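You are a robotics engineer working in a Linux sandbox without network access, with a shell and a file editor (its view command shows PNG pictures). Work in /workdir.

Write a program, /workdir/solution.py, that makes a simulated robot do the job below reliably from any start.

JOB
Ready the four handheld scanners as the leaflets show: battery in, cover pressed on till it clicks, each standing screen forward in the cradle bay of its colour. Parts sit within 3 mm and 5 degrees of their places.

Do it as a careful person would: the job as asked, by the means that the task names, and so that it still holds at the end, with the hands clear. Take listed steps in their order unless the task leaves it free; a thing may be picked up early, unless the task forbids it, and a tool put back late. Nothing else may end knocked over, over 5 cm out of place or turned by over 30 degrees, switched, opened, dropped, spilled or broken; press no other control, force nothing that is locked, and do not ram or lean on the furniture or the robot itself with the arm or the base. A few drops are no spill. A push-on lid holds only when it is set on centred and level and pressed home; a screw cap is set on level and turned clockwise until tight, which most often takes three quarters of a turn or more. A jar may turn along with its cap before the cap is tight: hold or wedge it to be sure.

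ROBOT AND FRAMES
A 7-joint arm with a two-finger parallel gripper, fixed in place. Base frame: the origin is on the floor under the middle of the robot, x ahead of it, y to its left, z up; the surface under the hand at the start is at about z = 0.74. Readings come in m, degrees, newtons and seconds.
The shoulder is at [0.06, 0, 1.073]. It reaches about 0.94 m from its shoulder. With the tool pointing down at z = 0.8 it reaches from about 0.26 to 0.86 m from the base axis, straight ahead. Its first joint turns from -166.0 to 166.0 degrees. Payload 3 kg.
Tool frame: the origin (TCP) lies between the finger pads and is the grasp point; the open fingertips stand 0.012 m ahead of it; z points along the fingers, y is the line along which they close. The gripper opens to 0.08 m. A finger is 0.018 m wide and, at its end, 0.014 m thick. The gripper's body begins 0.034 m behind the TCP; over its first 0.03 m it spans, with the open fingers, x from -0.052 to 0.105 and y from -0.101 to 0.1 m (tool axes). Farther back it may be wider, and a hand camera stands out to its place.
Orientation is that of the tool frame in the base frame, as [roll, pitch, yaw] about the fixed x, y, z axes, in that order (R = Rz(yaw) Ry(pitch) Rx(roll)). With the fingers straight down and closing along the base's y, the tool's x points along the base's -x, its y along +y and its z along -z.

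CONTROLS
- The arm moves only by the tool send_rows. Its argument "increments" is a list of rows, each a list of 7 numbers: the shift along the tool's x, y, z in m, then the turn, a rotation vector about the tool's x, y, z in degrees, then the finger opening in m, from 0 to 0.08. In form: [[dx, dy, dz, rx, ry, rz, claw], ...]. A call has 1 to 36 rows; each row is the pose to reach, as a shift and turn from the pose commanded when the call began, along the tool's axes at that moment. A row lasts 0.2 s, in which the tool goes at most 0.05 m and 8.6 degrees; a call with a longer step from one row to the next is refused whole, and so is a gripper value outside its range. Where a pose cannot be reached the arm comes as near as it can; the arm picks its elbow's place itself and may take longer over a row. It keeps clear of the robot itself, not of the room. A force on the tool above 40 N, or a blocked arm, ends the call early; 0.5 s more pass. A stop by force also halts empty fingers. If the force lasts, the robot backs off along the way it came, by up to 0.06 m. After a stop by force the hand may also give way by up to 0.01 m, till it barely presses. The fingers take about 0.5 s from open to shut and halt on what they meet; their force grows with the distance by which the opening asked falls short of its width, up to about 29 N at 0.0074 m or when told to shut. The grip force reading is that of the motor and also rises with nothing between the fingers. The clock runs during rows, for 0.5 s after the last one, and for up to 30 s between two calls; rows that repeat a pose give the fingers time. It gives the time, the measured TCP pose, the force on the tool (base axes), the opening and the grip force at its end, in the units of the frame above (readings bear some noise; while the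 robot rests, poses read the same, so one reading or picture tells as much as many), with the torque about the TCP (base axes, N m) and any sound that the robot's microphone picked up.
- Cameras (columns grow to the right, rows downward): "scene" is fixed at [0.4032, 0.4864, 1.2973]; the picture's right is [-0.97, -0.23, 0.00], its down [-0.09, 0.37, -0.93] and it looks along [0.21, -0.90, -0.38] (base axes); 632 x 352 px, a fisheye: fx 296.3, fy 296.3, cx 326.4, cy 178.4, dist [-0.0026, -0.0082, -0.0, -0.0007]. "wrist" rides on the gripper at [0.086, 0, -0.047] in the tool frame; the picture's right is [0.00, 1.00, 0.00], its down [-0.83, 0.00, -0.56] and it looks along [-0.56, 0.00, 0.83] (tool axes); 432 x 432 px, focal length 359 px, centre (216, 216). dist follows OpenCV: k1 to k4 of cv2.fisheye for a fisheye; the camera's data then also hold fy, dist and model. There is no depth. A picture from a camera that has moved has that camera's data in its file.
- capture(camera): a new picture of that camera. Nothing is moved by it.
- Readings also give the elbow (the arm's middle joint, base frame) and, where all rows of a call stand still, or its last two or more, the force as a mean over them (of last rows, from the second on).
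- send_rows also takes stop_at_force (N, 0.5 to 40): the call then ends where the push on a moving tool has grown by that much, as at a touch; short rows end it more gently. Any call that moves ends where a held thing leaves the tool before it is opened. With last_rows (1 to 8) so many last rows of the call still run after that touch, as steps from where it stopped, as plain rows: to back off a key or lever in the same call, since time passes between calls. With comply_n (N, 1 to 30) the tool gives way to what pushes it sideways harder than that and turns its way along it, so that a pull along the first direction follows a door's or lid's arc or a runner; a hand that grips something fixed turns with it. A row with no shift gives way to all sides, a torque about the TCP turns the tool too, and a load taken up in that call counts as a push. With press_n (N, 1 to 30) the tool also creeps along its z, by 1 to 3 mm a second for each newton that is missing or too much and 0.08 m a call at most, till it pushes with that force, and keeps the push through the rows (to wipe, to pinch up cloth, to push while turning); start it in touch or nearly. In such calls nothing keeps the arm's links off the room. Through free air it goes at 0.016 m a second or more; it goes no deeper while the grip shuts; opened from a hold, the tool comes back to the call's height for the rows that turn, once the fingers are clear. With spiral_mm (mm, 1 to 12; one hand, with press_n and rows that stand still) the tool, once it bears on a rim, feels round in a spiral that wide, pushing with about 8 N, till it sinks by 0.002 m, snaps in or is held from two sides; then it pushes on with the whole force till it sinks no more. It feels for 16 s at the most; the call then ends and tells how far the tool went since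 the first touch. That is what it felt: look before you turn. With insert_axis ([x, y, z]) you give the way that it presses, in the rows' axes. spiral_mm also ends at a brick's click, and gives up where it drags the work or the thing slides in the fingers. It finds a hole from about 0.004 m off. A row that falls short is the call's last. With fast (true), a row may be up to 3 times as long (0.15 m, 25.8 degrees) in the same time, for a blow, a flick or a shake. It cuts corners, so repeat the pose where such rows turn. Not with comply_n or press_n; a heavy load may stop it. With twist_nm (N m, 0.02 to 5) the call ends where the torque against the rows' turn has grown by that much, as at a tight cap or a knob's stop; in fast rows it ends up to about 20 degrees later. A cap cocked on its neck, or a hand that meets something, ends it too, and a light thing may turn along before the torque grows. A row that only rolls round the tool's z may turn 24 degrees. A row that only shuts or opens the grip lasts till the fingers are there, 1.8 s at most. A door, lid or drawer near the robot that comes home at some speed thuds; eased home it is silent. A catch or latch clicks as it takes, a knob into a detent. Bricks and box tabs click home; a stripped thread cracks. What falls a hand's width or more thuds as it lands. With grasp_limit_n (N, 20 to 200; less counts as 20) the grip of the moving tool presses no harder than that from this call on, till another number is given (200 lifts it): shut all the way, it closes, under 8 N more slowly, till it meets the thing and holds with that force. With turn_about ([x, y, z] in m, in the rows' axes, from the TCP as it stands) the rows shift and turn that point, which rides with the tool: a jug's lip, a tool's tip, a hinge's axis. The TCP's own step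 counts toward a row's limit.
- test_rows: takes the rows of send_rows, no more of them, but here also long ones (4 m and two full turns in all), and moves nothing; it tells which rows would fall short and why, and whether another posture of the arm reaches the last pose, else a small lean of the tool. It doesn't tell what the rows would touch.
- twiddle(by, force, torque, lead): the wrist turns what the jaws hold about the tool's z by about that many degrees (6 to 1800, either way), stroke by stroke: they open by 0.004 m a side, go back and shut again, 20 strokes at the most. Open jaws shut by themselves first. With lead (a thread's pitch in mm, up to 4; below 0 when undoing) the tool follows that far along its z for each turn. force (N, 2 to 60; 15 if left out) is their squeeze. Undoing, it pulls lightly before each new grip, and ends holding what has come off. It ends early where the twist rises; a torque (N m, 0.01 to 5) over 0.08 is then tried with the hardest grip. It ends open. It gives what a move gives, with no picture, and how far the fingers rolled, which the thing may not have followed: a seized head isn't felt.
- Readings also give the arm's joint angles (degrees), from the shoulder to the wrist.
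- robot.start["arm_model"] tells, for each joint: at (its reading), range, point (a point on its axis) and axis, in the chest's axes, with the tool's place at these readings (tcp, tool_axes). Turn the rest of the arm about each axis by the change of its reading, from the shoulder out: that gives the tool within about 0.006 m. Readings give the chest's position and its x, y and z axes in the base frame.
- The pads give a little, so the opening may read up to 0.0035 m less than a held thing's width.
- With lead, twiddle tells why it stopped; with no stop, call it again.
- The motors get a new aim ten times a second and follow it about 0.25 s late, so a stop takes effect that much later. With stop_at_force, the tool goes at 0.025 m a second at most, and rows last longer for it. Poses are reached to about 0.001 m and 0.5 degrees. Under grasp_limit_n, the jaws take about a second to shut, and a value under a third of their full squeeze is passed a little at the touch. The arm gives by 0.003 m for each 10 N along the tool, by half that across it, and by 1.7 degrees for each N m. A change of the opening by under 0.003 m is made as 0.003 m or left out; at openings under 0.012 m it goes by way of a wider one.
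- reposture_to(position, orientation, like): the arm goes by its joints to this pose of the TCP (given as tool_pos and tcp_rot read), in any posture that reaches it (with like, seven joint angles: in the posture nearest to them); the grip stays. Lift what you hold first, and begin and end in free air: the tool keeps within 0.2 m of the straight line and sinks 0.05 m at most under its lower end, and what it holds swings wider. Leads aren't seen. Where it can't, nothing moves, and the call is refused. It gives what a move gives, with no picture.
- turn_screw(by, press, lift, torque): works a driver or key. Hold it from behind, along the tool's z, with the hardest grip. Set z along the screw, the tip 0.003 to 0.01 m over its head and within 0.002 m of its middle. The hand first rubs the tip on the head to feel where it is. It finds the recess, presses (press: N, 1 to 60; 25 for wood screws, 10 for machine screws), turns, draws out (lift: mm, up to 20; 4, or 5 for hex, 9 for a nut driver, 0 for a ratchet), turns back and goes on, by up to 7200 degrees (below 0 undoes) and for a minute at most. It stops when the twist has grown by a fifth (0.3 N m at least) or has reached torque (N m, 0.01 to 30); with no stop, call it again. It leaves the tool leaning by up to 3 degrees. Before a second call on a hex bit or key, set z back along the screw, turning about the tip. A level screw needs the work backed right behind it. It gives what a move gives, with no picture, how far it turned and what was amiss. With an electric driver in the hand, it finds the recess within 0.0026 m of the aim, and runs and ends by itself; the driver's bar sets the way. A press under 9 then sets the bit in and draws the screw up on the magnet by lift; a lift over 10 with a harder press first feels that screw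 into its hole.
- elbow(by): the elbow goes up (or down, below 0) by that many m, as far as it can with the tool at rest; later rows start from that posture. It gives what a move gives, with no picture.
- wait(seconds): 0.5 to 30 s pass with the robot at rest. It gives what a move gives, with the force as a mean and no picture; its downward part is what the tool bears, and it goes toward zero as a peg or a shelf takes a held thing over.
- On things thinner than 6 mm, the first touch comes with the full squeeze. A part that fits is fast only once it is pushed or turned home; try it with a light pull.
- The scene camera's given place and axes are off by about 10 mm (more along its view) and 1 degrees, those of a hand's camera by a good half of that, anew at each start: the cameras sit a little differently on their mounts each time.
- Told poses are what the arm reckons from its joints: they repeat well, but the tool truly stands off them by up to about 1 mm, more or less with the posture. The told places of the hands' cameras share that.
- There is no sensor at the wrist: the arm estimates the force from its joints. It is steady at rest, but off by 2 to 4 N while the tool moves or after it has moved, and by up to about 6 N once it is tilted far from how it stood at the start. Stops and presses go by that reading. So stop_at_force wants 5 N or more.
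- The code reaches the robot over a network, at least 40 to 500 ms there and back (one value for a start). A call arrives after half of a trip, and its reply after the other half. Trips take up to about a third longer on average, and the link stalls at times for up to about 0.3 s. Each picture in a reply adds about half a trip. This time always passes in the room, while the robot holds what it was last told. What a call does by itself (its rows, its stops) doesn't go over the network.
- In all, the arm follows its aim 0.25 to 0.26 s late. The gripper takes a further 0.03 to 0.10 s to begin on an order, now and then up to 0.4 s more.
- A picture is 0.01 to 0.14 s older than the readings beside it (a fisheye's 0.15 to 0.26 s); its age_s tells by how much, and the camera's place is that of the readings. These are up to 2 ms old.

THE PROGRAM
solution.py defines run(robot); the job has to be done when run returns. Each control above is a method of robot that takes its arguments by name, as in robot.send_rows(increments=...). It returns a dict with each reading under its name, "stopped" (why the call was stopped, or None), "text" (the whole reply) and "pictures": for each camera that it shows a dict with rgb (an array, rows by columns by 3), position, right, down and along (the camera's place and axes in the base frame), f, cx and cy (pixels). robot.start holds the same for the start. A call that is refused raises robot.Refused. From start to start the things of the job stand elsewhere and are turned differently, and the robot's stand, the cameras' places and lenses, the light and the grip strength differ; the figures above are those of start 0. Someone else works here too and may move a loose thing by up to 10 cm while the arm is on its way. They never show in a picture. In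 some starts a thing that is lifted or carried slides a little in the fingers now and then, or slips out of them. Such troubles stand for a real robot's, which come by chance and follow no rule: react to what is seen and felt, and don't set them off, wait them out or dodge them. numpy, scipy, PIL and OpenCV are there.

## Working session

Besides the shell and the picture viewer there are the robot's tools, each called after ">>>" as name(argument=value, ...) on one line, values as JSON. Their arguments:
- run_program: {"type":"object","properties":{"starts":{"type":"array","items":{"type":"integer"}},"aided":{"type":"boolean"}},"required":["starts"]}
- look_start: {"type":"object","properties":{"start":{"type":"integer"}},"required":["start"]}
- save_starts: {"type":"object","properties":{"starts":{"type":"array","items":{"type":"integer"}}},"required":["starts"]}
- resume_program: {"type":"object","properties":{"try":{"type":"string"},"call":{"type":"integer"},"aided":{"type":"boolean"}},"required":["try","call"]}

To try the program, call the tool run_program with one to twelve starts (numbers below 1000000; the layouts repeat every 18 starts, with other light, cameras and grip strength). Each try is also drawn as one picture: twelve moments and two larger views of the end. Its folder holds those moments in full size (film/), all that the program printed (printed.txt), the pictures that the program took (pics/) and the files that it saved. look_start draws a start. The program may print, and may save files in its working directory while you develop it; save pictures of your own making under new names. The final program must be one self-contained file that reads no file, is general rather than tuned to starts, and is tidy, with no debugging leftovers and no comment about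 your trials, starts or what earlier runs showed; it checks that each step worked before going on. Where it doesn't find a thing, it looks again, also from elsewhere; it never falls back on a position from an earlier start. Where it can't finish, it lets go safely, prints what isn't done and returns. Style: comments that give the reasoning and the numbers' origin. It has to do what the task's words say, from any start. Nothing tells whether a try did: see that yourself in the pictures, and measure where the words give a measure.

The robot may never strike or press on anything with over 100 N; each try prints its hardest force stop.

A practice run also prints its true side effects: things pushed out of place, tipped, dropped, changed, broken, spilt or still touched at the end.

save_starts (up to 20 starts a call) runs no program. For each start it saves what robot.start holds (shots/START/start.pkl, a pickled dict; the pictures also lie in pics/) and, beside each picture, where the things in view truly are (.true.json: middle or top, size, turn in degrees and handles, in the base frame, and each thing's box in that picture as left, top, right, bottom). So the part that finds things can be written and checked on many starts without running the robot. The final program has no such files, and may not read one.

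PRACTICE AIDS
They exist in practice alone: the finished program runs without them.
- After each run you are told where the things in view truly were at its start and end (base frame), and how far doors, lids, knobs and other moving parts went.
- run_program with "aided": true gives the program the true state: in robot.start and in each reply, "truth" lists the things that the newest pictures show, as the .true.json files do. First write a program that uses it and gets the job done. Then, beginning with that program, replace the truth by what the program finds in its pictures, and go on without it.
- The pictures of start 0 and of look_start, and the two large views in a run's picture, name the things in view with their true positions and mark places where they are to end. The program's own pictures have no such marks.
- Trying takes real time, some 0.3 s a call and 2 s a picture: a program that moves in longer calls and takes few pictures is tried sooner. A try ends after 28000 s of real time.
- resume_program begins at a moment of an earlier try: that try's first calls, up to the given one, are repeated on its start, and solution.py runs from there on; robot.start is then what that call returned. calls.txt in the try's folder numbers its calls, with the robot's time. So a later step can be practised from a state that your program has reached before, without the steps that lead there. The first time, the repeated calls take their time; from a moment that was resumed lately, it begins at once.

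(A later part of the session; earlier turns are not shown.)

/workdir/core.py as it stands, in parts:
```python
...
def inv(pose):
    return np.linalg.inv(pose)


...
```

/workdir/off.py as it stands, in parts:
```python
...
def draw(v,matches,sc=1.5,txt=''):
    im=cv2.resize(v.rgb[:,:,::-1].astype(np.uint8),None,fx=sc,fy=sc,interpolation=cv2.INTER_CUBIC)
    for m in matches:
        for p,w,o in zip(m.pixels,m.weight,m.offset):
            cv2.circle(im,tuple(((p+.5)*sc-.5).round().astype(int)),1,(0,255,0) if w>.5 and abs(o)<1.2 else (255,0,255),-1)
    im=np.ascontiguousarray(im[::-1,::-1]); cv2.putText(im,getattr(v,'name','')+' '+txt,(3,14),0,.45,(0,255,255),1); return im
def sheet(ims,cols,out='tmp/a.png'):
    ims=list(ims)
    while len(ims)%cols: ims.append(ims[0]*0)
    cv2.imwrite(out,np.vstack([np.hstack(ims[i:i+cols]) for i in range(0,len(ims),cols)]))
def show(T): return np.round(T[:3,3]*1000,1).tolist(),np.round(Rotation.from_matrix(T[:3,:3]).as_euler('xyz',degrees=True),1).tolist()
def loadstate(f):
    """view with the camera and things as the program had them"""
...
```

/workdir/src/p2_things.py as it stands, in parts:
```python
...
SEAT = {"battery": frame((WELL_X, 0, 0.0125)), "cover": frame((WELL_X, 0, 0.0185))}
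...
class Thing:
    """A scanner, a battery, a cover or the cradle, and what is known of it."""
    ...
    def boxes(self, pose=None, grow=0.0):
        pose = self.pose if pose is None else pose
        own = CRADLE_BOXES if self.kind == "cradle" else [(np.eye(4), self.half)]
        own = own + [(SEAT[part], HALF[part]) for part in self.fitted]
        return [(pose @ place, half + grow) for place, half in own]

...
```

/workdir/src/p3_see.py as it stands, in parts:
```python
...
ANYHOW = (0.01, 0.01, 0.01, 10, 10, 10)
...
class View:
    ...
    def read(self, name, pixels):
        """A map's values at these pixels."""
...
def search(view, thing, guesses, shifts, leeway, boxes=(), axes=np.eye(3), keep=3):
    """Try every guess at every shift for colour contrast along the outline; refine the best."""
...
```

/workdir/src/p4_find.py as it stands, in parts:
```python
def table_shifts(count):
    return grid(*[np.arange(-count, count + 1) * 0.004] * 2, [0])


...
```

```bash
cd /workdir; cat src/p7_plan.py
```

```text
# ------------------------------------------------------------------------------------ planning

LOOK_BACK = 0.08      # from this far back along the fingers, the grasp point is mid-picture
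HOVER = 0.042         # above its berth, a scanner's tail is 12 mm above the bay's mouth
CRUISE = 0.058        # whatever is carried clears the cradle's 46 mm
# Fingertips above a thing's underside. On a battery they must end above the well's rim (8 mm).
TIP_HEIGHT = {"battery": 0.0095, "cover": 0.0025, "scanner": 0.0015}
PIVOT_X = 0.052       # a scanner is held here to swing down; its head then clears the palm by 10 mm
HANG_SHORT = 27       # the pads' friction stops that swing about this far short of upright
LEAN_SPARE = 5        # the hand can dock it leaning more than need be, but not less

Grip = namedtuple("Grip", "aim opening width in_hand")
# The grip that a hanging scanner is brought back to when it is laid down on its screen.
LAID = Grip(np.zeros(5), WIDE, 2 * HALF["scanner"][1], frame((-PIVOT_X, 0, 0.005), 180 * X))


def grips(thing, pose, axes=(1,), slides=(0,), pitches=(0,), skews=(0,), lifts=(0,)):
    """Ways to take a thing, as (awkwardness, Grip).

    The fingers close along its x or y axis, slid along the other by a share of its length. They
    may lean to reach farther, stand askew (closing turns the thing square) and hold it higher up.
    """
    for axis, side in product(axes, (-1, 1)):
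        width = 2 * thing.half[axis]
        if abs(pose[2, axis]) > 0.5 or width > 0.07:
            continue
        yaw = bearing(side * pose[:3, axis]) - 90
        along = pose[:3, 1 - axis] * min(thing.half[1 - axis] - 0.012, PIVOT_X)
        for slide, pitch, lift in product(slides, pitches, lifts):
            lean = np.radians(abs(pitch))
            low = TIP_HEIGHT[thing.kind] + lift + FINGERTIP * np.cos(lean) + 0.009 * np.sin(lean)
            aim = np.array([*(pose[:3, 3] + slide * along + (low - thing.half[2]) * Z), yaw, pitch])
            in_hand = inv(tool_pose(aim)) @ pose
            for skew, play in product(skews, (0.007, 0.0025)):
                opening = width / np.cos(np.radians(skew)) + 0.0003 * abs(skew) + 2 * play
                cost = abs(pitch) / 15 + abs(skew) / 6 + abs(slide) + (axis != 1) / 2 + lift * 100
                yield cost, Grip(aim + [0, 0, 0, skew, 0], min(opening, WIDE), width, in_hand)


def hanging(pitch):
    """A scanner's pose in the hand, if it is upright when the hand has this pitch.

    It swings about the pads' edge and not their middle, which shifts it by about 10 mm each way.
    """
    pose = frame((0.01, 0, PIVOT_X + 0.009))
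    pose[:3, :3] = np.transpose([-Z, -Y, -X])
    return frame(turn=pitch * Y) @ pose


class Planner:
    """Chooses grips, places and routes that the arm reaches without touching anything else."""

    def __init__(self, bench, arm):
        self.bench, self.arm = bench, arm

    def room(self, aims, opening, boxes, load=None):
        """The least clearance of the hand and its load (points) at these aims; -1 out of reach."""
        if not all(reachable(aim) for aim in aims):
            return -1
        points = hand_points(opening)
        points = points if load is None else np.concatenate([points, load])
        return min(self.bench.clearance(carry(tool_pose(aim), points), boxes) for aim in aims)

    def effort(self, aim):
        """Small costs for the way there, and for a wrist far from the middle of its range."""
        turn = polar(aim)[3]
        return (np.linalg.norm(aim[:2] - self.arm.aim[:2]) + abs(turn - 30) / 400
                + abs(turn - polar(self.arm.aim)[3]) / 300)

    def best_grip(self, options, boxes, least_room=0.0, then=lambda grip: []):
        """The least awkward grip, preferring 6 mm of room; then(grip) lists the aims to follow."""
        best, best_cost = None, np.inf
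        options = [(cost + self.effort(grip.aim), grip) for cost, grip in options]
        for cost, grip in sorted(options, key=lambda option: option[0]):
            if cost >= best_cost:
                break
            room = self.room([grip.aim], grip.opening, boxes)
            if room >= least_room:
                way = [backed(grip.aim, back) for back in (0.02, 0.045, LOOK_BACK)] + then(grip)
                room = min(room, self.room(way, grip.opening, boxes))
            cost += max(0.006 - room, 0) / 0.002
            if room >= least_room and cost < best_cost:
                best, best_cost = grip, cost
        return best

    def plain_grip(self, part, pose=None):
        """Straight down across the middle of a part: the only grip that is used for fitting it."""
        pose = part.pose if pose is None else pose
        if angle(pose[:3, 2], Z) > 3:
            return None
        return self.best_grip(grips(part, pose), self.bench.boxes([part]) + part.boxes(pose), 0.001)

    def any_grip(self, thing):
        """Any grip that will do for moving a thing to a better place."""
        lifts = {"battery": (-0.006, 0), "cover": (0,), "scanner": (0.003, 0.009)}[thing.kind]
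        options = grips(thing, thing.pose, (0, 1), (0, -0.5, 0.5, -0.95, 0.95),
                        (0, -10, 10, -18, 18, -26, -33, -40), (0, -10, 10, -20, 20), lifts)
        return self.best_grip(options, self.bench.boxes())

    def seat_aim(self, scanner, kind, in_hand, pose=None):
        """The aim that seats a part, held like this, on the scanner, either end forward."""
        pose = scanner.pose if pose is None else pose
        boxes = self.bench.boxes([scanner])
        aims = [aim_for(pose @ SEAT[kind] @ frame(turn=turn * Z), in_hand) for turn in (0, 180)]
        aims = [aim for aim in aims if reachable(aim, 0.004) and self.room(
            [aim, raised(aim, LOOK_BACK)], 2 * HALF[kind][1] + 0.012, boxes) > 0.002]
        return min(aims, key=self.effort, default=None)

    def dock_pitch(self, scanner):
        """The lean of the hand that reaches over this scanner's bay, with some to spare."""
        berth = self.bench.berth(scanner)
        above = [*carry(berth, np.array([0.06, 0, 0.01])), bearing(berth[:3, 2])]
        return LEAN_SPARE + next((pitch for pitch in range(25)
                                  if all(reachable(raised(np.array(above + [pitch]), up), 0.004)
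                                         for up in (0, HOVER))), 25)

    def dock_aim(self, scanner, in_hand):
        """The aim that stands a scanner, held like this, in its bay."""
        aim = aim_for(self.bench.berth(scanner), in_hand)
        way = [aim, raised(aim, HOVER)]
        fits = self.room(way, 2 * scanner.half[1] + 0.012, self.bench.boxes()) > 0
        return aim if fits and all(reachable(aim, 0.002) for aim in way) else None

    def swing(self, scanner, grip, up_to=60):
        """The aims that raise a scanner by its head to this slope, its tail staying where it is.

        The hand leans as it rises, so that the scanner ends at the angle that its bay calls for.
        """
        tail = grip.in_hand[:3, 0] * -1
        way = tool_pose(grip.aim)[:3, :3] @ tail
        # With the camera at the head end the fingertips swing forward, else backward.
        lean = self.dock_pitch(scanner) - np.sign(tail[0]) * HANG_SHORT
        aims = []
        for slope in range(12, up_to + 1, 12):
            arm = np.interp(slope, (0, 60), (PIVOT_X, hanging(0)[2, 3])) + scanner.half[0]
            shift = arm * ((1 - np.cos(np.radians(slope))) * way + np.sin(np.radians(slope)) * Z)
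            aims.append(grip.aim + [*shift, 0, lean * min(slope / 60, 1)])
        return aims + [raised(aims[-1], 0.012)]

    def head_grip(self, scanner, pose=None, others=()):
        """A grip near the head from which the scanner swings down with its screen to the camera."""
        pose = scanner.pose if pose is None else pose
        options = [(cost, grip) for cost, grip in grips(scanner, pose, slides=(-1, 1))
                   if inv(grip.in_hand)[0, 3] > 0 and grip.in_hand[1, 1] < 0
                   and abs(pose[2, 2]) > 0.99]
        boxes = self.bench.boxes([scanner]) + list(others)
        return self.best_grip(options, boxes, 0.003, lambda grip: self.swing(scanner, grip))

    def resting_aim(self, pose, in_hand):
        """The aim that brings the held thing down to this pose, or the fingertips to the table."""
        aim = aim_for(pose, in_hand)
        tips = carry(tool_pose(aim), hand_points(WIDE))[:, 2].min()
        return raised(aim, max(self.bench.camera.table + 0.002 - tips, 0))

    def clear_patch(self, thing, grip, suits):
        """The aim for setting the held thing down near the robot, well clear of the rest."""
        boxes, opening = self.bench.boxes(), grip.width + 0.012
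        flat = resting(thing, level(tool_pose(grip.aim) @ grip.in_hand), self.bench.camera.table)
        flat[:2, 3] = 0
        facing = bearing(flat[:3, 1]) - 90
        start = self.resting_aim(flat, grip.in_hand)
        options = []
        for radius, azimuth, turn in product(np.arange(0.38, 0.65, 0.04), range(-90, 135, 4),
                                             range(0, 360, 45)):
            x, y = from_polar(radius, azimuth, 0)[:2]
            if self.bench.depth_inland(np.array([x, y])) > thing.half[0] + 0.04:
                move = frame((x, y, 0), (azimuth + turn - facing) * Z)
                aim = np.r_[carry(move, start[:3]), start[3] + azimuth + turn - facing, start[4]]
                options.append((self.effort(aim) + 2 * abs(radius - 0.52), move @ flat, aim))
        options.sort(key=lambda option: option[0])
        outside = shell(-thing.half, thing.half, 0.015) * [1, 1, 0.5]
        for wanted, margin in ((suits, 0.03), (suits, 0.012), (None, 0.02), (None, 0.006)):
            for _, pose, aim in options:
                if (reachable(aim) and self.bench.clearance(carry(pose, outside), boxes) > margin
                        and self.room([aim, raised(aim, CRUISE)], opening, boxes) > 0.004
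                        and (not wanted or wanted(pose))):
                    return aim
        return None

    def route(self, goal, load):
        """Aims that lead to the goal: up, across and down, drawn in or higher where needed."""
        here, boxes = self.arm.aim, self.bench.boxes()
        opening = max(self.arm.opening, self.arm.claw)
        points = hand_points(opening) if load is None else np.r_[hand_points(opening), load]
        depth = max(aim[2] - carry(tool_pose(aim), points)[:, 2].min() for aim in (here, goal))
        for extra, radius in product((0, 0.04, 0.12, 0.16), (1, 0.64, 0.54, 0.44)):
            top = self.bench.camera.table + CRUISE + depth + extra
            first, last = (raised(aim, max(top - aim[2], 0)) for aim in (here, goal))
            inner = [from_polar(radius, *polar(aim)[1:]) for aim in (first, last)
                     if polar(aim)[0] > radius]
            way = [first, *inner, last]
            between_them = [aim for a, b in zip(way, way[1:]) for aim in between(a, b, 0.025, 10)]
            if self.room(between_them[:-1] or [last], opening, boxes, load) > 0.004:
                way = [here, *way, goal]
                return [b for a, b in zip(way, way[1:-1]) if np.abs(a - b).max() > 0.001] + [goal]
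        return None
```

```bash
cd /workdir; cat src/p8_job.py
```

```text
# ------------------------------------------------------------------------------------- the job

# Rings of survey views, as (radius, height above the table, pitch): the whole table, then its
# near part from steeply above, then its far part from closer by.
RINGS = ((0.41, 0.30, 0), (0.37, 0.28, -22), (0.55, 0.22, -5))
# Calibration views of one scanner, as (wrist turn, pitch, distance).
ROUND_VIEWS = ((-80, -10, 0.2), (-20, 18, 0.22), (0, -28, 0.19), (60, 0, 0.17), (100, -25, 0.24),
               (160, 0, 0.2))
TOUCH = 7             # N; the arm's force reading wanders by up to 4 N on the move
PINCH = 5.3           # N; half of this bears a scanner, but lets it slide as it swings
TRIES = 6             # at each step of each scanner


class Job:
    def __init__(self, robot):
        self.arm, self.bench = Arm(robot), Bench()
        self.plan = Planner(self.bench, self.arm)
        self.camera = self.bench.camera
        self.held = self.grip = self.in_hand = None
        self.azimuths = []        # those in which there is table
        self.charted = []         # the views from which the table is mapped

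    # ---- moving

    def load(self):
        """Points on the held thing, in tool axes."""
        if self.held is None:
            return None
        return np.concatenate([carry(pose, shell(-half, half, 0.02))
                               for pose, half in self.held.boxes(self.in_hand)])

    def check_hold(self):
        # The pads give, so the opening reads up to 3.5 mm less than the width that is held.
        if self.held and (self.arm.opening < self.grip.width - 0.005
                          or self.arm.reply["finger_force"] < 2):
            thing, self.held = self.held, None
            thing.pose, thing.held, thing.lost = self.arm.tool @ self.in_hand, False, True
            raise Setback(f"the {thing.name} slipped out of the fingers")

    def move(self, aims, **how):
        """A move through free air: any stop is a setback."""
        stopped = self.arm.follow(aims, **how)
        self.check_hold()
        if stopped:
            raise Setback(stopped)

    def settle(self, aim, within=0.0009):
        """Go on to the aim if the hand is off it by more than the arm's own scatter."""
        for _ in range(2):
            if self.arm.miss(aim) > within:
                self.move([aim])
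        if self.arm.miss(aim) > max(within, 0.004):
            self.arm.unwind(self.camera.table + 0.28)
            raise Setback("the arm does not get to its aim")

    def travel(self, goal, within=0.003):
        self.arm.lift_elbow()
        way = self.plan.route(goal, self.load())
        if way is None:
            raise Setback("there is no clear way for the hand")
        self.move(way)
        self.settle(goal, within)

    def lower(self, aim, force=TOUCH, step=0.005):
        """Go to the aim, or till a touch. Gives by how much the hand ends above the aim."""
        for again in (False, True):       # a false touch does not come again in the same place
            if again:
                self.move([raised(self.arm.aim, 0.002)])
            stopped = self.arm.follow([aim], step=step, stop_at_force=force)
            self.check_hold()
            if not stopped or self.arm.aim[2] - aim[2] < 0.006:
                break
        return self.arm.aim[2] - aim[2]

    def let_go(self, play=0.006):
        """Open just enough, and draw back along the fingers."""
        thing, self.held = self.held, None
        thing.pose, thing.held = self.arm.tool @ self.in_hand, False
        self.arm.grip(self.grip.width + 2 * play)
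        self.move([backed(self.arm.aim, LOOK_BACK)])

    # ---- looking

    def look(self):
        picture = self.arm.robot.capture(camera="wrist")["pictures"]["wrist"]
        held = self.held.boxes(self.arm.tool @ self.in_hand, 0.002) if self.held else []
        return View(picture, self.arm.tool, self.arm.opening, self.camera, held)

    def view_from(self, aim):
        self.travel(aim, 0.01)
        return self.look()

    def sweep(self):
        """The first ring of views, both ways from where the hand is till the table ends."""
        radius, height, pitch = RINGS[0]
        start = 20 * np.clip(round(polar(self.arm.aim)[1] / 20), -4, 4)
        first = self.arm.robot.start["pictures"]["wrist"]["rgb"]
        self.camera.white, views = table_colour([first]), {}
        for way in (20, -20) if start > 20 else (-20, 20):
            for azimuth in np.arange(start + way * bool(views), np.sign(way) * SWING, way):
                view = self.view_from(from_polar(radius, azimuth, self.camera.table + height, 0, pitch))
                share = view.layer("table").mean()
                if share > 0.3 or azimuth == start:
                    views[azimuth] = view
                if share < 0.4 and azimuth != start:
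                    break
        self.azimuths = sorted(views)
        return list(views.values())

    def ring(self, radius, height, pitch):
        azimuths = self.azimuths
        if polar(self.arm.aim)[1] > np.mean(azimuths):
            azimuths = azimuths[::-1]
        aims = [from_polar(radius, azimuth, self.camera.table + height, 0, pitch)
                for azimuth in azimuths]
        return [self.view_from(aim) for aim in aims
                if self.plan.room([aim], WIDE, self.bench.boxes()) > 0.01]

    def look_at(self, point, distance):
        """A view with the point in its middle, from the robot's side if that can be had."""
        azimuth = polar(np.r_[point, 0, 0])[1]
        for turn, pitch in product((0, 40, -40, 90, 180), (-12, 5, -28)):
            aim = viewpoint(point, azimuth + turn, pitch, distance)
            if self.plan.room([aim], WIDE, self.bench.boxes(), self.load()) > 0.01:
                return self.view_from(aim)
        raise Setback("there is no place to look from")

    def get_bearings(self):
        """Find the scanners and the cradle, calibrate the camera, then find everything anew."""
        bench, views = self.bench, self.sweep()
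        for ring in (None, *RINGS[1:]):
            views += self.ring(*ring) if ring else []
            bench.find_scanners(views)
            bench.find_cradle(views)
            if not bench.cradle.lost:
                break
        else:
            raise Setback("the cradle is not to be seen")
        bench.chart(views)
        self.calibrate()
        # Only a view of the whole row rules out a fit that is one bay off.
        views.append(self.look_at(carry(bench.cradle.pose, np.array([-0.03, 0, 0.02])), 0.4))
        bench.forget()
        bench.find_scanners(views)
        bench.find_cradle(views[-1:])
        bench.chart(views)
        bench.find_parts(views)
        bench.chart(views)
        self.charted = views

    def calibrate(self):
        """The camera sits some 5 mm off its told place, and the well has under 1 mm of play."""
        bench = self.bench
        for scanner in sorted((scanner for scanner in bench.scanners if not scanner.lost),
                              key=lambda s: abs(polar(aim_of(s.pose))[0] - 0.5)):
            top = scanner.pose[:3, 3] + scanner.half[2] * Z
            azimuth, matches = polar(aim_of(scanner.pose))[1], []
            for turn, pitch, distance in ROUND_VIEWS:
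                aim = viewpoint(top, azimuth + turn, pitch, distance)
                if self.plan.room([aim], WIDE, bench.boxes()) > 0.015:
                    _, match = search(self.view_from(aim), scanner, [scanner.pose], table_shifts(6),
                                      ANYHOW, bench.boxes([scanner]))
                    if match and match.quality > GOOD:
                        matches.append(match)
            if len(matches) >= 4 and calibrate(self.camera, scanner, matches, bench.boxes([scanner])):
                return
        raise Setback("the camera could not be calibrated")

    def seek(self, places=()):
        """Look for whatever is missing: first where things were last, then all over the table."""
        bench = self.bench
        for point in places:
            if bench.missing():
                views = [self.look_at(np.r_[point[:2], self.camera.table], 0.34)]
                bench.absorb(views)
                bench.find_fallen_parts(views)
        for ring in (RINGS[1], RINGS[0], RINGS[2]):
            if bench.missing():
                views = self.ring(*ring)
                self.charted += views
                bench.chart(self.charted)
                bench.absorb(views)
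                if places:
                    bench.find_fallen_parts(views)

    # ---- taking and setting down

    def reach_for(self, thing, choose):
        """Bring the open fingers round a thing, after a last look: it may have been moved."""
        self.set_down()
        for looks in range(5):
            grip = choose()
            if grip is None:
                raise Setback(f"there is no way to take the {thing.name}")
            above = backed(grip.aim, LOOK_BACK)
            if looks and self.arm.miss(above) < 0.015:
                break
            self.arm.claw = WIDE
            self.travel(above, 0.01)
            self.bench.absorb([self.look()], thing)
            if thing.lost:
                raise Setback(f"the {thing.name} is no longer where it was")
        else:
            raise Setback(f"the {thing.name} does not keep still")
        self.arm.claw = grip.opening
        self.move([above])
        if self.lower(grip.aim) > 0.003:
            raise Setback(f"the fingers met something beside the {thing.name}")
        self.settle(grip.aim, 0.0015)
        return grip

    def close_on(self, thing, grip, claw=0.0):
        self.arm.grip(claw)
        if abs(self.arm.opening - grip.width) > 0.0035:
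            self.arm.grip(grip.opening)
            thing.lost = True
            raise Setback(f"the fingers did not get the {thing.name}")
        self.held, self.grip, self.in_hand = thing, grip, grip.in_hand
        thing.held = thing.handled = True

    def take(self, thing, choose):
        self.close_on(thing, self.reach_for(thing, choose))
        self.move([raised(self.arm.aim, CRUISE)], step=0.02)

    def set_down(self, suits=None):
        """Put whatever is held on a clear patch of table, one that suits if there is any."""
        thing, plan, way = self.held, self.plan, None
        if thing is None:
            return
        # A scanner would topple from its tail. The swing is undone, the table turning it back.
        hangs = thing.kind == "scanner" and abs(self.in_hand[2, 0]) > 0.7
        grip = LAID if hangs else self.grip
        suits = suits or hangs and (lambda pose: plan.head_grip(thing, pose))
        for _ in range(4):
            aim = plan.clear_patch(thing, grip, suits)
            if aim is None:
                raise Setback(f"there is no room to set the {thing.name} down")
            looked = way is not None
            way = plan.swing(thing, grip._replace(aim=aim), 84) if hangs else [raised(aim, CRUISE)]
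            if looked and self.arm.miss(way[-1]) < 0.015:
                break
            self.travel(way[-1])
            self.bench.absorb([self.look()])
        if hangs:
            self.move(way[::-1], step=0.01, turn=4)
        self.lower(aim, 15 if hangs else TOUCH)
        self.in_hand = grip.in_hand
        self.let_go()
        thing.pose = resting(thing, level(thing.pose), self.camera.table)
        self.bench.absorb([self.look()], thing)

    def shift(self, thing, suits):
        """Move a thing that is too far, hemmed in or turned the wrong way to a better place."""
        self.take(thing, lambda: self.plan.any_grip(thing))
        self.set_down(suits)

    # ---- battery and cover

    def measure_part(self, view):
        """Measure how the held part sits in the fingers: it may have slid.

        Too little of it shows to tell a tilt. If it is too dark to make out, it is taken not to
        have moved; the height at which it touches down will tell otherwise.
        """
        part, tool, best = self.held, view.tool, -1
        for guess in [frame(x * X) @ self.in_hand for x in (0, -0.004, 0.004, -0.008, 0.008)]:
            pose, match = refine(view, part, tool @ guess, SLID, (), tool[:3, :3])
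            in_hand = inv(tool) @ pose
            # The pads centre it, so a fit to one side has caught a wrong edge.
            if abs(in_hand[1, 3]) < 0.0015 and match.share > 0.4 and match.quality > best + 0.15:
                self.in_hand, best = in_hand, match.quality
        view.held = part.boxes(tool @ self.in_hand, 0.002)

    def holds_squarely(self, kind):
        """Whether the hand has such a part, in a hold that lets it be seated."""
        if self.held is None or self.held.kind != kind or self.grip.width != 2 * HALF[kind][1]:
            return False
        x, _, z = carry(inv(self.in_hand), FINGERTIP * Z)
        tips = z + HALF[kind][2] - TIP_HEIGHT[kind]      # how much higher than they should be
        return angle(self.in_hand[:3, 2], -Z) < 4 and abs(x) < 0.01 and -0.003 < tips < 0.005

    def fetch(self, kind):
        """Take a loose part by the plain grip, moving it within reach first if need be."""
        plan = self.plan
        self.set_down()
        for _ in range(3):
            parts = sorted(self.bench.loose(kind), key=lambda part: polar(aim_of(part.pose))[0])
            # One that has landed on something else is in the way, and so goes first.
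            parts = [part for part in parts if part.pose[2, 3] > self.camera.table + 0.012] or parts
            part = next((part for part in parts if plan.plain_grip(part)), None)
            if part:
                return self.take(part, lambda: plan.plain_grip(part))
            part = next((part for part in parts if plan.any_grip(part)), None)
            if part:
                self.shift(part, lambda pose: plan.plain_grip(part, pose))
        raise Setback(f"no {kind} can be reached")

    def measure_scanner(self, view, scanner, boxes):
        """Measure a scanner from close by. Its height is left free, as the arm's own is 1 mm off."""
        pose, match = refine(view, scanner, scanner.pose, self.camera.lying,
                             self.bench.boxes([scanner]) + boxes)
        # From very close the hand may hide all but the lengthwise edges.
        same = gap(pose, scanner.pose) < 0.003 and (match.quality if match.seen > 0.35
                                                    else match.share) > FAIR
        if not same and match.quality < GOOD:
            scanner.lost = True
            raise Setback(f"the {scanner.name} is no longer where it was")
        scanner.pose = pose

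    def line_up(self, scanner, part):
        """Hover over the seat, and steer by pictures that show both the part and the scanner."""
        for looks in range(4):
            aim = self.plan.seat_aim(scanner, part.kind, self.in_hand)
            if aim is None:
                raise Setback(f"the {scanner.name} cannot be reached")
            # From any lower, the part's edge would be lost in its own shadow.
            if looks and self.arm.miss(raised(aim, 0.04)) < 0.004:
                break
            self.travel(raised(aim, 0.04))
            view = self.look()
            self.measure_part(view)
            if not self.holds_squarely(part.kind):
                raise Setback(f"the {part.name} has slid in the fingers")
            self.measure_scanner(view, scanner, view.held)
        self.move([raised(aim, 0.016)], step=0.015)       # 7 mm above the first touch
        self.settle(raised(aim, 0.016))
        return aim

    def seat(self, scanner, part):
        """Lower the held part onto its seat. Tells whether it went home."""
        aim = self.line_up(scanner, part)
        # A part that has caught on the rim stays 8 mm up; a cover rests 1.5 mm up till pressed.
        if self.lower(raised(aim, -0.002), step=0.003) < 0.0065:
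            view = self.look()
            self.measure_scanner(view, scanner, view.held)
            off = inv(scanner.pose @ SEAT[part.kind]) @ self.arm.tool @ self.in_hand
            if np.hypot(*off[:2, 3]) < 0.004 and (part.kind == "battery" or self.click()):
                return True
        self.move([raised(self.arm.aim, 0.025)], step=0.01)
        return False

    def fit(self, scanner, kind):
        """Put a battery into a scanner, or click a cover onto it, and see that it sits."""
        plan = self.plan
        nominal = inv(tool_pose([0, 0, 0.01, 0, 0]))
        if plan.seat_aim(scanner, kind, nominal) is None:
            self.shift(scanner, lambda pose: plan.head_grip(scanner, pose, self.full_row(scanner)))
        if not self.holds_squarely(kind):
            self.fetch(kind)
        part = self.held
        if not (self.seat(scanner, part) or self.seat(scanner, part)):
            self.set_down()       # a fresh grip undoes any slide that the pictures did not show
            raise Setback(f"the {kind} does not go onto the {scanner.name}")
        self.let_go()
        self.check_seat(scanner, part)
        self.bench.parts.remove(part)
        scanner.fitted.append(kind)
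        scanner.redraw()

    def click(self):
        """Press the held cover, harder each time, till its catch is heard."""
        for force in (0, 16, 23, 30):
            if force:
                self.arm.send([self.arm.aim] * 7, press_n=force)
            if any(sound in self.arm.reply["text"] for sound in ("snap", "click")):
                self.arm.send([self.arm.aim])    # ease off, or the fingers would sink on opening
                return True
        return False

    def check_seat(self, scanner, part):
        """See that the part sits as it should. If not, it counts as a loose one again."""
        view = self.look()
        try:
            self.measure_scanner(view, scanner, part.boxes(scanner.pose @ SEAT[part.kind], 0.001))
        except Setback:
            return        # moved since, with the part: it will be looked for with the part on
        seat = scanner.pose @ SEAT[part.kind]
        part.pose, match = refine(view, part, seat, (0.002, 0.002, 0.002, 2, 2, 2),
                                  [(scanner.pose, scanner.half - 0.0005)])
        askew = gap(part.pose, seat) > 0.003 or tilt(part.pose) > 5
        # A black cover may be hard to make out, but its click outweighs a poor picture.
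        if askew and match.quality > GOOD or part.kind == "battery" and (askew or match.quality < FAIR):
            part.lost = match.quality < FAIR
            raise Setback(f"the {part.kind} does not sit right on the {scanner.name}")

    # ---- the cradle

    def full_row(self, scanner):
        """The boxes that the other scanners will fill once they stand in their bays."""
        return [box for other in self.bench.scanners if other is not scanner
                for box in other.boxes(self.bench.berth(other))]

    def make_way(self, scanner):
        """Move a scanner if it cannot be raised where it lies, now or when the others stand."""
        def suits(pose):
            return self.plan.head_grip(scanner, pose, self.full_row(scanner))

        self.set_down()
        if not scanner.lost and not suits(scanner.pose):
            self.shift(scanner, suits)
        if scanner.lost:
            raise Setback(f"the {scanner.name} is not where it was put")

    def pinch(self):
        """Hold the scanner so lightly that it can swing. The grip goes in steps of about 3 N."""
        for short in np.arange(0.0004, 0.003, 0.0003):
            self.arm.grip(self.grip.width + 0.004)   # the fingers make no move under 3 mm
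            self.arm.grip(self.grip.width - short)
            if self.arm.reply["finger_force"] > PINCH:
                break

    def measure_hang(self, view):
        """Measure how the scanner hangs in the fingers. Gives the pitch that sets it upright."""
        scanner, tool, axes = self.held, view.tool, view.tool[:3, :3]
        pose, match = refine(view, scanner, tool @ self.in_hand, SWUNG, (), axes)
        if match.quality < GOOD:
            # Beyond these angles its screen would be seen edge on, and fit any line.
            guesses = [tool @ hanging(pitch) for pitch in range(-28, 41, 4)]
            shifts = grid(range(-6, 7), [0], range(-5, 7)) * 0.002 @ axes.T
            other, rival = search(view, scanner, guesses, shifts, SWUNG, (), axes)
            if rival and rival.quality > match.quality:
                pose, match = other, rival
        if match.quality < FAIR:
            raise Setback(f"the {scanner.name} cannot be made out in the fingers")
        self.in_hand = inv(tool) @ pose
        view.held = scanner.boxes(pose, 0.002)
        return bearing(-self.in_hand[2::-2, 0])

    def raise_up(self, scanner):
        """Take a scanner near its head, and let it swing down between the pads."""
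        grip = self.reach_for(scanner, lambda: self.plan.head_grip(scanner))
        self.close_on(scanner, grip)
        self.pinch()
        way, wanted = self.plan.swing(scanner, grip), self.plan.dock_pitch(scanner)
        self.in_hand = hanging(wanted)
        try:
            self.arm.send([aim for a, b in zip([self.arm.aim, *way], way)
                           for aim in between(a, b, 0.012, 4)] + [way[-1]] * 2)
            self.check_hold()
            for again in (True, True, False):
                pitch = self.measure_hang(self.look())
                # Straighten up on the spot: a wrist that has passed through straight must return so.
                self.lean(pitch)
                if not again or all(self.plan.dock_aim(scanner, frame(turn=spare * Y) @ self.in_hand)
                                    is not None for spare in (-2, 2)):
                    break
                self.turn_on_tail(wanted)
        finally:
            if self.held:
                self.arm.grip(0)

    def turn_on_tail(self, pitch):
        """Stand the loosely held scanner on the table, which keeps it upright as the hand leans."""
        pose = self.arm.tool @ self.in_hand
        # Going 2 mm too far, and 3 mm more on the way, only slides it deeper between the pads.
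        down = raised(self.arm.aim, resting(self.held, pose, self.camera.table)[2, 3] - pose[2, 3] - 0.002)
        leant = raised(np.r_[down[:4], pitch], -0.003)
        self.move([down, leant, raised(leant, 0.015)], step=0.004, turn=2.5)
        self.in_hand = hanging(pitch)

    def lean(self, pitch):
        """Change the hand's pitch where it is, rising as far as that needs."""
        for rise in (0.012, 0.03, 0.06, 0.1):
            start = raised(self.arm.aim, rise)
            end = np.r_[start[:4], pitch]
            if self.plan.room(between(start, end, 1, 6), self.arm.opening, self.bench.boxes(),
                              self.load()) > 0.004:
                return self.move([start, end], turn=5)
        raise Setback("there is no room to lean the hand")

    def dock(self, scanner):
        """Stand a scanner in its bay, and see that it stands right."""
        bench, cradle = self.bench, self.bench.cradle
        if scanner.docked:        # it slipped, but into its place
            return
        self.make_way(scanner)
        self.raise_up(scanner)
        for _ in range(3):
            for looks in range(4):
                aim = self.plan.dock_aim(scanner, self.in_hand)
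                if aim is None:
                    raise Setback(f"the {scanner.name} hangs at the wrong angle for its bay")
                if looks and self.arm.miss(raised(aim, HOVER)) < 0.002:
                    break
                self.travel(raised(aim, HOVER))
                view = self.look()
                self.measure_hang(view)
                pose, match = refine(view, cradle, cradle.pose, (0.002, 0.002, 0, 0, 0, 0.2),
                                     bench.boxes([cradle]) + view.held)
                if match.quality > GOOD and len(match.points) > 30:
                    cradle.pose = pose
            self.settle(raised(aim, HOVER))
            if self.lower(raised(aim, -0.003), force=10, step=0.004) < 0.007:
                break
            self.move([raised(aim, HOVER)], step=0.01)
        else:
            raise Setback(f"the {scanner.name} does not go into its bay")
        self.let_go()
        if not bench.in_berth(scanner, self.look()):
            scanner.lost = True
            raise Setback(f"the {scanner.name} does not stand right in its bay")

    # ---- the whole

    def recover(self):
        """After a setback: get clear, and find what has gone astray."""
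        self.arm.follow([raised(self.arm.aim, max(0, self.camera.table + 0.1 - self.arm.aim[2]))],
                        step=0.02)
        self.check_hold()
        places = [thing.pose[:3, 3] for thing in self.bench.scanners
                  if thing.lost and thing.pose is not None]
        self.seek(places or [self.arm.aim[:3]])

    def attempt(self, step, *arguments):
        """Carry out a step, recovering from setbacks. Tells whether it was done."""
        for tries in range(TRIES):
            try:
                if tries:
                    self.recover()
                if not any(isinstance(thing, Thing) and thing.lost for thing in arguments):
                    step(*arguments)
                    return True
            except Setback as setback:
                print(f"Setback: {setback}.")
        return False

    def work(self):
        scanners = self.bench.scanners
        self.get_bearings()
        self.attempt(self.seek)
        for kind, before in (("battery", []), ("cover", ["battery"])):
            for scanner in scanners:
                if scanner.fitted == before:
                    self.attempt(self.fit, scanner, kind)
        ready = [scanner for scanner in scanners if "cover" in scanner.fitted]
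        for scanner in ready:
            self.attempt(self.make_way, scanner)
        for scanner in ready:
            self.attempt(self.dock, scanner)

    def report(self):
        for scanner in self.bench.scanners:
            undone = [f"no {kind}" for kind in SEAT if kind not in scanner.fitted]
            undone += [] if scanner.docked else ["not in its bay"]
            if undone:
                print(f"Not done: the {scanner.name} ({', '.join(undone)}).")


def run(robot):
    job = Job(robot)
    try:
        job.work()
        job.travel(from_polar(0.45, polar(job.arm.aim)[1], job.camera.table + 0.25), 0.01)
    except Setback as setback:
        print(f"Stopped: {setback}.")
    job.report()
```

```bash
cd /workdir; cat dev.py; cat ed.py; cat seg.py; cat why.py; cat off.py; cat tmp/t.py; ls runs | tail -30
```

```text
# ===== development logging =====
import pickle as _pk, time as _tm, os as _os
_LOG=open('log.txt','w'); _T={'truth':{},'n':0,'calls':0,'cpu':_tm.process_time()}
def L(*a):
    _LOG.write(' '.join(str(x) for x in a).replace('np.float64','')+'\n'); _LOG.flush()
def _r(x,k=1,m=1000): return np.round(np.array(x,float)*m,k).tolist()
def _show(T): return _r(T[:3,3]),_r(Rotation.from_matrix(T[:3,:3]).as_euler('xyz',degrees=True),1,1)
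_STD=('time','tool_pos','tcp_rot','wrist_force','moment','opening','finger_force','joint angles','elbow','chest position','chest axes',"joints allow a turn about the tool's z of")
class _R:
    def __init__(s,r): s._r=r; s.start=r.start; s.Refused=r.Refused
    def __getattr__(s,n):
        def f(**k):
            rep=getattr(s._r,n)(**k); _T['calls']+=1
            if n!='capture': _T.setdefault('all',[]).append((n,k,{a:b for a,b in rep.items() if a not in('pictures','truth')}))
            if n=='capture': _T['cap']=rep
            else:
                extra=[l for l in rep['text'].split('\n') if l.split(':')[0] not in _STD]
                L('   c%d'%_T['calls'],n[:4],len(k.get('increments',[])),{a:b for a,b in k.items() if a!='increments'} or '','t',rep['time'],_r(rep['tool_pos']),'F',rep['wrist_force'],'o',rep['opening'],rep['finger_force'],'q',np.round(rep['joint angles']).astype(int).tolist(),extra or '')
            return rep
        return f
_look=Job.look
def look(s):
    v=_look(s); _T['n']+=1; cap=_T['cap']
    cap['last']={k:x for k,x in s.arm.reply.items() if k not in('pictures','truth')}
    cap['state']=dict(camera=dict(vars(s.camera)),held=s.held and s.held.name,in_hand=s.in_hand,things=[(t.kind,t.colour,t.pose,list(t.fitted),t.lost,t.docked) for t in [s.bench.cradle,*s.bench.scanners,*s.bench.parts]])
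    _pk.dump(cap,open('v%03d.pkl'%_T['n'],'wb')); L('  LOOK v%03d'%_T['n'],'c%d'%_T['calls']); _moved(s,cap); return v
Job.look=look
def _moved(s,cap):
    """say when the truth differs from the belief: moved things and slides"""
    ts=cap.get('truth') or []
    if not ts: return
    if s.held:
        p=s.arm.tool@s.in_hand; key={'battery':'blue','cover':'cover'}.get(s.held.kind,s.held.colour)
        c=[t for t in ts if key in t['name']]
        if c:
            t=min(c,key=lambda t:np.linalg.norm(p[:3,3]-t['centre'])); d=s.arm.tool[:3,:3].T@(np.array(t['centre'])-p[:3,3]); dt=t['tilt']-angle(p[:3,2],Z)
            if np.linalg.norm(d)>0.003 or abs(dt)>2.5: L('  ?? HELD',s.held.name,'truly off by',_r(d),'tilt %.0f vs %.0f'%(t['tilt'],angle(p[:3,2],Z)))
def _truth(pose):
    ts=_T['cap'].get('truth') or []
    if not ts: return ''
    t=min(ts,key=lambda t:np.linalg.norm(pose[:3,3]-t['centre'])); return 'T',t['name'][:9],_r(pose[:3,3]-t['centre']),t.get('yaw'),t.get('tilt')
_refine=refine
def refine(view,thing,start,leeway,*a,**k):
    p,m=_refine(view,thing,start,leeway,*a,**k)
    import sys
    who=sys._getframe(1).f_code.co_name
    if who not in('search','<listcomp>','measure_part') and not (who=='contradicted' and m.quality>0.85 and gap(p,start)<0.003):
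        L('    fit',who,thing.name,'q %.2f seen %.2f'%(m.quality,m.seen),'d',_show(inv(start)@p),_truth(p))
    return p,m
def _wrap(cls,name,after=None):
    f=getattr(cls,name)
    def g(s,*a,**k):
        L(name.upper(),*[x.name if isinstance(x,Thing) else x for x in a if isinstance(x,(Thing,str))],'cpu %.0f'%(_tm.process_time()-_T['cpu']))
        try: r=f(s,*a,**k)
        except Setback as e:
            if not getattr(e,'told',0): L('!! SETBACK',e); e.told=1
            raise
        if after: L('  ->',name,after(s,r))
        return r
    setattr(cls,name,g)
for _n in('fit','fetch','shift','set_down','dock','raise_up','recover','check_seat','line_up','turn_on_tail'): _wrap(Job,_n)
_wrap(Job,'calibrate',lambda s,r:(_show(s.camera.error),s.camera.table))
_wrap(Job,'get_bearings',lambda s,r:(s.bench.missing(),_show(s.bench.cradle.pose),s.bench.bays))
_wrap(Job,'seek',lambda s,r:s.bench.missing())
_wrap(Job,'reach_for',lambda s,r:(_r(polar(r.aim),3,1),r.opening,r.width))
for _n in('measure_part','measure_hang'): _wrap(Job,_n,lambda s,r:(True,_show(s.in_hand),0))
_lower=Job.lower
def lower(s,aim,*a,**k):
    r=_lower(s,aim,*a,**k); L('  -> lower',_r(s.arm.aim[:3]-aim[:3]),_r([wrap(s.arm.aim[3]-aim[3]),s.arm.aim[4]-aim[4]],2,1)); return r
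Job.lower=lower
_run=run
def run(robot):
    try: _run(_R(robot))
    finally: _pk.dump(_T.get('all'),open('calls.pkl','wb'))
    L('END cpu %.0f'%(_tm.process_time()-_T['cpu']))
def sub(f,a,b):
    f='/workdir/'+f; s=open(f).read(); assert s.count(a)==1,(f,a,s.count(a)); open(f,'w').write(s.replace(a,b))
def between(f,a,z,b):
    """replace from the start of a up to the start of z"""
    f='/workdir/'+f; s=open(f).read(); assert s.count(a)==1,(f,a,s.count(a)); i=s.index(a); j=s.index(z,i+1) if z else len(s)
    open(f,'w').write(s[:i]+b+s[j:])
P1,P2,P3,P4,P5,P6,P7,P8=['src/'+n+'.py' for n in 'p1_head p2_things p3_see p4_find p5_arm p6_bench p7_plan p8_job'.split()]
import sys,re
# seg.py run from_regex count [nth]
def short(l):
    l=re.sub(r' cpu \d+','',l.rstrip()); l=re.sub(r"'mean force: \[[^]]*\]',? ?",'',l); l=l.replace('[]','').replace('out of reach, approached as far as the arm can','OOR')
    l=re.sub(r'the force on the tool changed by as much as was asked.*?got','touch',l); l=re.sub(r"-> measure_\w+ \((\w+), (\([^)]*\)), .*",r'hand \1 \2',l)
    l=re.sub(r"'[^']*40 N[^']*'",'[40N]',l)
    l=re.sub(r' t [\d.]+','',l); l=re.sub(r'(\d)\.0\b',r'\1',l).replace(', ',',').replace("'",'').replace('stop_at_force','saf')
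    return l.strip()[:170]
L=[l for l in open(sys.argv[1]+'/log.txt') if not re.match(r'MEASURE_|FETCH|SEEK|   c\d+ elbo',l)]
idx=[i for i,l in enumerate(L) if re.search(sys.argv[2],l)]
i=idx[int(sys.argv[4]) if len(sys.argv)>4 else 0]; n=int(sys.argv[3])
for l in (L[i:i+n] if n>0 else L[i+n:i+1]): print(short(l))
import sys,re
B=int(sys.argv[1])
def short(l):
    l=re.sub(r' cpu \d+','',l.rstrip()); l=re.sub(r"'mean force: \[[^]]*\]',? ?",'',l); l=l.replace('[]','').replace('out of reach, approached as far as the arm can','OOR')
    l=re.sub(r'the force on the tool changed by as much as was asked.*?got','touch',l); l=re.sub(r"-> measure_\w+ \((\w+), (\([^)]*\)), .*",r'hand \1 \2',l)
    l=re.sub(r' t [\d.]+','',l); l=re.sub(r'(\d)\.0\b',r'\1',l).replace(', ',',').replace("'",'').replace('stop_at_force','saf')
    return l.strip()[:190]
for run in sys.argv[2:]:
    L=[l for l in open(run+'/log.txt') if not re.match(r'MEASURE_|FETCH|SEEK|RECOVER|   c\d+ elbo',l)]; print('=====',run); last=-1
    for i,l in enumerate(L):
        if re.search(r'SETBACK|\?\? |above 40|thud|blocked|over 40 N;',l):
            lo=max(last+1,i-(B if 'SETBACK' in l or '??' not in l else 1))
            if lo>last+1: print('..')
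            for x in L[lo:i+1]: print(short(x))
            last=i
import pickle,glob,time,sys,numpy as np,cv2
exec(''.join(open(f).read() for f in sorted(glob.glob('/workdir/src/p[0-9]*.py'))))
def loadview(f,cam):
    d=pickle.load(open(f,'rb')); l=d['last']; T=frame(l['tool_pos']); T[:3,:3]=Rotation.from_euler('xyz',l['tcp_rot'],degrees=True).as_matrix()
    v=View(d['pictures']['wrist'],T,l['opening'],cam); v.truth=d.get('truth'); v.d=d; v.name=f.split('/')[-1][:-4]; return v
def cam0():
    c=Camera(); c.error=frame(np.array([-4.75,-1.47,-3.39])/1000,np.degrees(np.array([-6.8,.5,-7.9])/1000)); c.table=0.7412; c.doubt=0.001
    c.white=table_colour([loadview('runs/004_start0/s0.pkl',c).rgb]); return c
def draw(v,matches,sc=1.5,txt=''):
    im=cv2.resize(v.rgb[:,:,::-1].astype(np.uint8),None,fx=sc,fy=sc,interpolation=cv2.INTER_CUBIC)
    for m in matches:
        for p,w,o in zip(m.pixels,m.weight,m.offset):
            cv2.circle(im,tuple(((p+.5)*sc-.5).round().astype(int)),1,(0,255,0) if w>.5 and abs(o)<1.2 else (255,0,255),-1)
    im=np.ascontiguousarray(im[::-1,::-1]); cv2.putText(im,getattr(v,'name','')+' '+txt,(3,14),0,.45,(0,255,255),1); return im
def sheet(ims,cols,out='tmp/a.png'):
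    ims=list(ims)
    while len(ims)%cols: ims.append(ims[0]*0)
    cv2.imwrite(out,np.vstack([np.hstack(ims[i:i+cols]) for i in range(0,len(ims),cols)]))
def show(T): return np.round(T[:3,3]*1000,1).tolist(),np.round(Rotation.from_matrix(T[:3,:3]).as_euler('xyz',degrees=True),1).tolist()
def loadstate(f):
    """view with the camera and things as the program had them"""
    d=pickle.load(open(f,'rb')); st=d['state']; c=Camera(); vars(c).update(st['camera'])
    v=loadview(f,c); b=Bench(); b.camera=c; b.scanners=[]; b.parts=[]
    for kind,col,pose,fitted,lost,docked in st['things']:
        t=Thing(kind,col if kind=='scanner' else None,pose); t.fitted=list(fitted); t.lost=lost; t.docked=docked; t.redraw()
        if kind=='cradle': b.cradle=t
        elif kind=='scanner': b.scanners.append(t)
        else: b.parts.append(t)
    v.in_hand=st['in_hand']; v.heldname=st['held']
    return v,b
exec(open('/workdir/off.py').read())
def test(r,name,what,fix=None):
    v,b=loadstate(r+'/'+name+'.pkl'); b.inland=np.ones((len(PLAN_AXIS),)*2,np.float32); b.bays=dict(zip(COLOURS,BAYS_Y))
    sv=[loadstate(f)[0] for f in sorted(glob.glob(r+'/v00[1-7].pkl'))]
    for s in sv: s.camera=v.camera
    b.chart(sv)
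    if what in COLOURS: T=[s for s in b.scanners if s.colour==what][0]; T.lost=True; key=what
    else: T=Thing(what); key={'battery':'blue','cover':'cover'}[what]
    t0=time.time(); f=b.fallen(T,v); print(r[5:],name,what,'%.1fs'%(time.time()-t0),len(b.odd_patches(v,b.boxes(grow=.002))),end=' ')
    for m,p in f:
        t=min([t for t in v.truth if key in t['name']],key=lambda t:np.linalg.norm(p[:3,3]-t['centre']))
        print('merit %.2f'%m,np.round((p[:3,3]-t['centre'])*1000,1),'tilt %.0f/%d'%(angle(p[:3,2],Z),t['tilt']),end='; ')
    print()
for n in ('v080','v081','v082','v083','v084','v086'): test('runs/016_start16',n,'white')
for n in ('v073','v074','v075'): test('runs/015_start5',n,'yellow')
for n in ('v028','v029','v030','v031'): test('runs/016_start14',n,'battery')
for n in ('v023','v024','v025'): test('runs/016_start23',n,'battery')
for n in ('v056','v057','v058'): test('runs/016_start15',n,'cover')
009_start32
009_start33
009_start34
009_start35
010_start0
011_start0
012_start0
013_start0
014_start1
014_start2
014_start3
014_start4
015_start2
015_start3
015_start4
015_start5
015_start6
015_start7
016_start10
016_start11
016_start12
016_start13
016_start14
016_start15
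016_start16
016_start17
016_start20
016_start23
016_start8
016_start9
```

```bash
cd /workdir; timeout 500 python3 tmp/t.py; awk 'length>100{print FILENAME": "FNR": "length}' src/*.py; python3 -m pyflakes core.py 2>&1 | head; for n in $(grep -oE '^[A-Z_]+(, [A-Z_]+)* =' core.py | tr -d '=,'); do c=$(grep -cw $n core.py); [ $c -lt 2 ] && echo unused $n; done
```

```text
016_start16 v080 white 3.0s 2 merit 0.90 [-0.6  1.1  1.2] tilt 180/180; merit 0.85 [2.3 4.4 1.2] tilt 180/180; 
016_start16 v081 white 3.1s 2 merit 0.91 [-0.1  1.8  1.2] tilt 180/180; 
016_start16 v082 white 2.9s 2 merit 0.89 [-0.2  2.1  1.2] tilt 180/180; 
016_start16 v083 white 2.7s 2 merit 0.85 [-0.7  1.   1.2] tilt 180/180; 
016_start16 v084 white 3.1s 2 merit 0.93 [-0.2  2.2  1.2] tilt 180/180; 
016_start16 v086 white 0.1s 0 
015_start5 v073 yellow 2.5s 2 merit 0.66 [0.7 0.2 0.9] tilt 180/180; merit 0.66 [0.7 0.2 0.9] tilt 180/180; 
015_start5 v074 yellow 3.0s 2 merit 0.87 [0.7 0.1 0.9] tilt 180/180; 
015_start5 v075 yellow 0.1s 0 
016_start14 v028 battery 0.4s 0 merit 0.84 [-1.  -0.6  1.4] tilt 8/8; 
016_start14 v029 battery 0.4s 0 merit 0.97 [ 1.6 -0.3  0.8] tilt 17/8; 
016_start14 v030 battery 0.1s 0 
016_start14 v031 battery 0.1s 0 
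016_start23 v023 battery 0.4s 0 merit 0.83 [0.3 1.3 1. ] tilt 12/9; 
016_start23 v024 battery 0.6s 0 merit 0.49 [ 2.8 -1.3 32.9] tilt 24/0; merit 0.57 [-3.2  0.1  0.6] tilt 28/9; 
016_start23 v025 battery 0.1s 0 
016_start15 v056 cover 2.2s 1 
016_start15 v057 cover 0.1s 0 
016_start15 v058 cover 0.6s 1 merit 0.57 [-12.5  -6.3  21.2] tilt 9/0; 
src/p3_see.py: 174: 101
src/p4_find.py: 71: 102
src/p6_bench.py: 103: 101
src/p6_bench.py: 119: 101
src/p8_job.py: 101: 104
src/p8_job.py: 165: 102
src/p8_job.py: 299: 101
src/p8_job.py: 382: 104
src/p8_job.py: 442: 101
src/p8_job.py: 444: 101
src/p8_job.py: 456: 107
python3.13: No module named pyflakes
unused BAY_MOUTH
```

```bash
cd /workdir; cat > tmp/t2.py <<'E'
exec(open('/workdir/off.py').read())
ims=[]
for n in ('v055','v056','v057','v058'):
    v,b=loadstate('runs/016_start15/'+n+'.pkl'); ms=[]
    for s in b.scanners:
        if s.lost: continue
        part=Thing('cover'); seat=s.pose@SEAT['cover']
        pose,m=search(v,part,[seat],table_shifts(2),ANYHOW,b.boxes([s])+[(s.pose,s.half-0.0005)])
        if m: print(n,s.name,s.fitted,'q %.2f seen %.2f'%(m.quality,m.seen),show(inv(seat)@pose)); ms.append(m)
    print([ (t['name'],np.round(t['centre'],3).tolist()) for t in v.truth if 'cover' in t['name']])
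    ims.append(draw(v,ms,1.2))
sheet(ims,2)
E
python3 tmp/t2.py
```

```text
v055 yellow scanner ['battery', 'cover'] q 0.99 seen 0.68 ([2.1, -0.5, 2.0], [-0.5, -1.5, -0.1])
v055 white scanner ['battery'] q 1.00 seen 1.00 ([0.0, -5.9, 0.2], [0.1, 0.1, -0.5])
[('black battery cover', [0.596, -0.039, 0.77]), ('black battery cover', [0.599, 0.044, 0.77]), ('black battery cover', [0.552, 0.274, 0.77]), ('black battery cover', [0.563, 0.117, 0.77])]
v056 yellow scanner ['battery', 'cover'] q 0.94 seen 0.82 ([-0.3, 0.6, -1.7], [-0.4, 2.1, -0.5])
v056 red scanner ['battery', 'cover'] q 1.00 seen 0.98 ([0.5, -0.2, 0.5], [-0.1, 0.2, 0.2])
v056 green scanner ['battery', 'cover'] q 1.00 seen 0.62 ([0.6, 0.3, -0.3], [0.0, 0.4, 0.1])
[('black battery cover', [0.596, -0.039, 0.77]), ('black battery cover', [0.599, 0.044, 0.77]), ('black battery cover', [0.552, 0.274, 0.77]), ('black battery cover', [0.563, 0.117, 0.77])]
[('black battery cover', [0.596, -0.039, 0.77]), ('black battery cover', [0.599, 0.044, 0.77]), ('black battery cover', [0.552, 0.274, 0.77]), ('black battery cover', [0.563, 0.117, 0.77])]
v058 red scanner ['battery', 'cover'] q 1.00 seen 0.61 ([0.1, -0.7, -0.8], [0.0, 0.2, 0.3])
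[('black battery cover', [0.596, -0.039, 0.77]), ('black battery cover', [0.599, 0.044, 0.77]), ('black battery cover', [0.552, 0.274, 0.77]), ('black battery cover', [0.563, 0.117, 0.77])]
```

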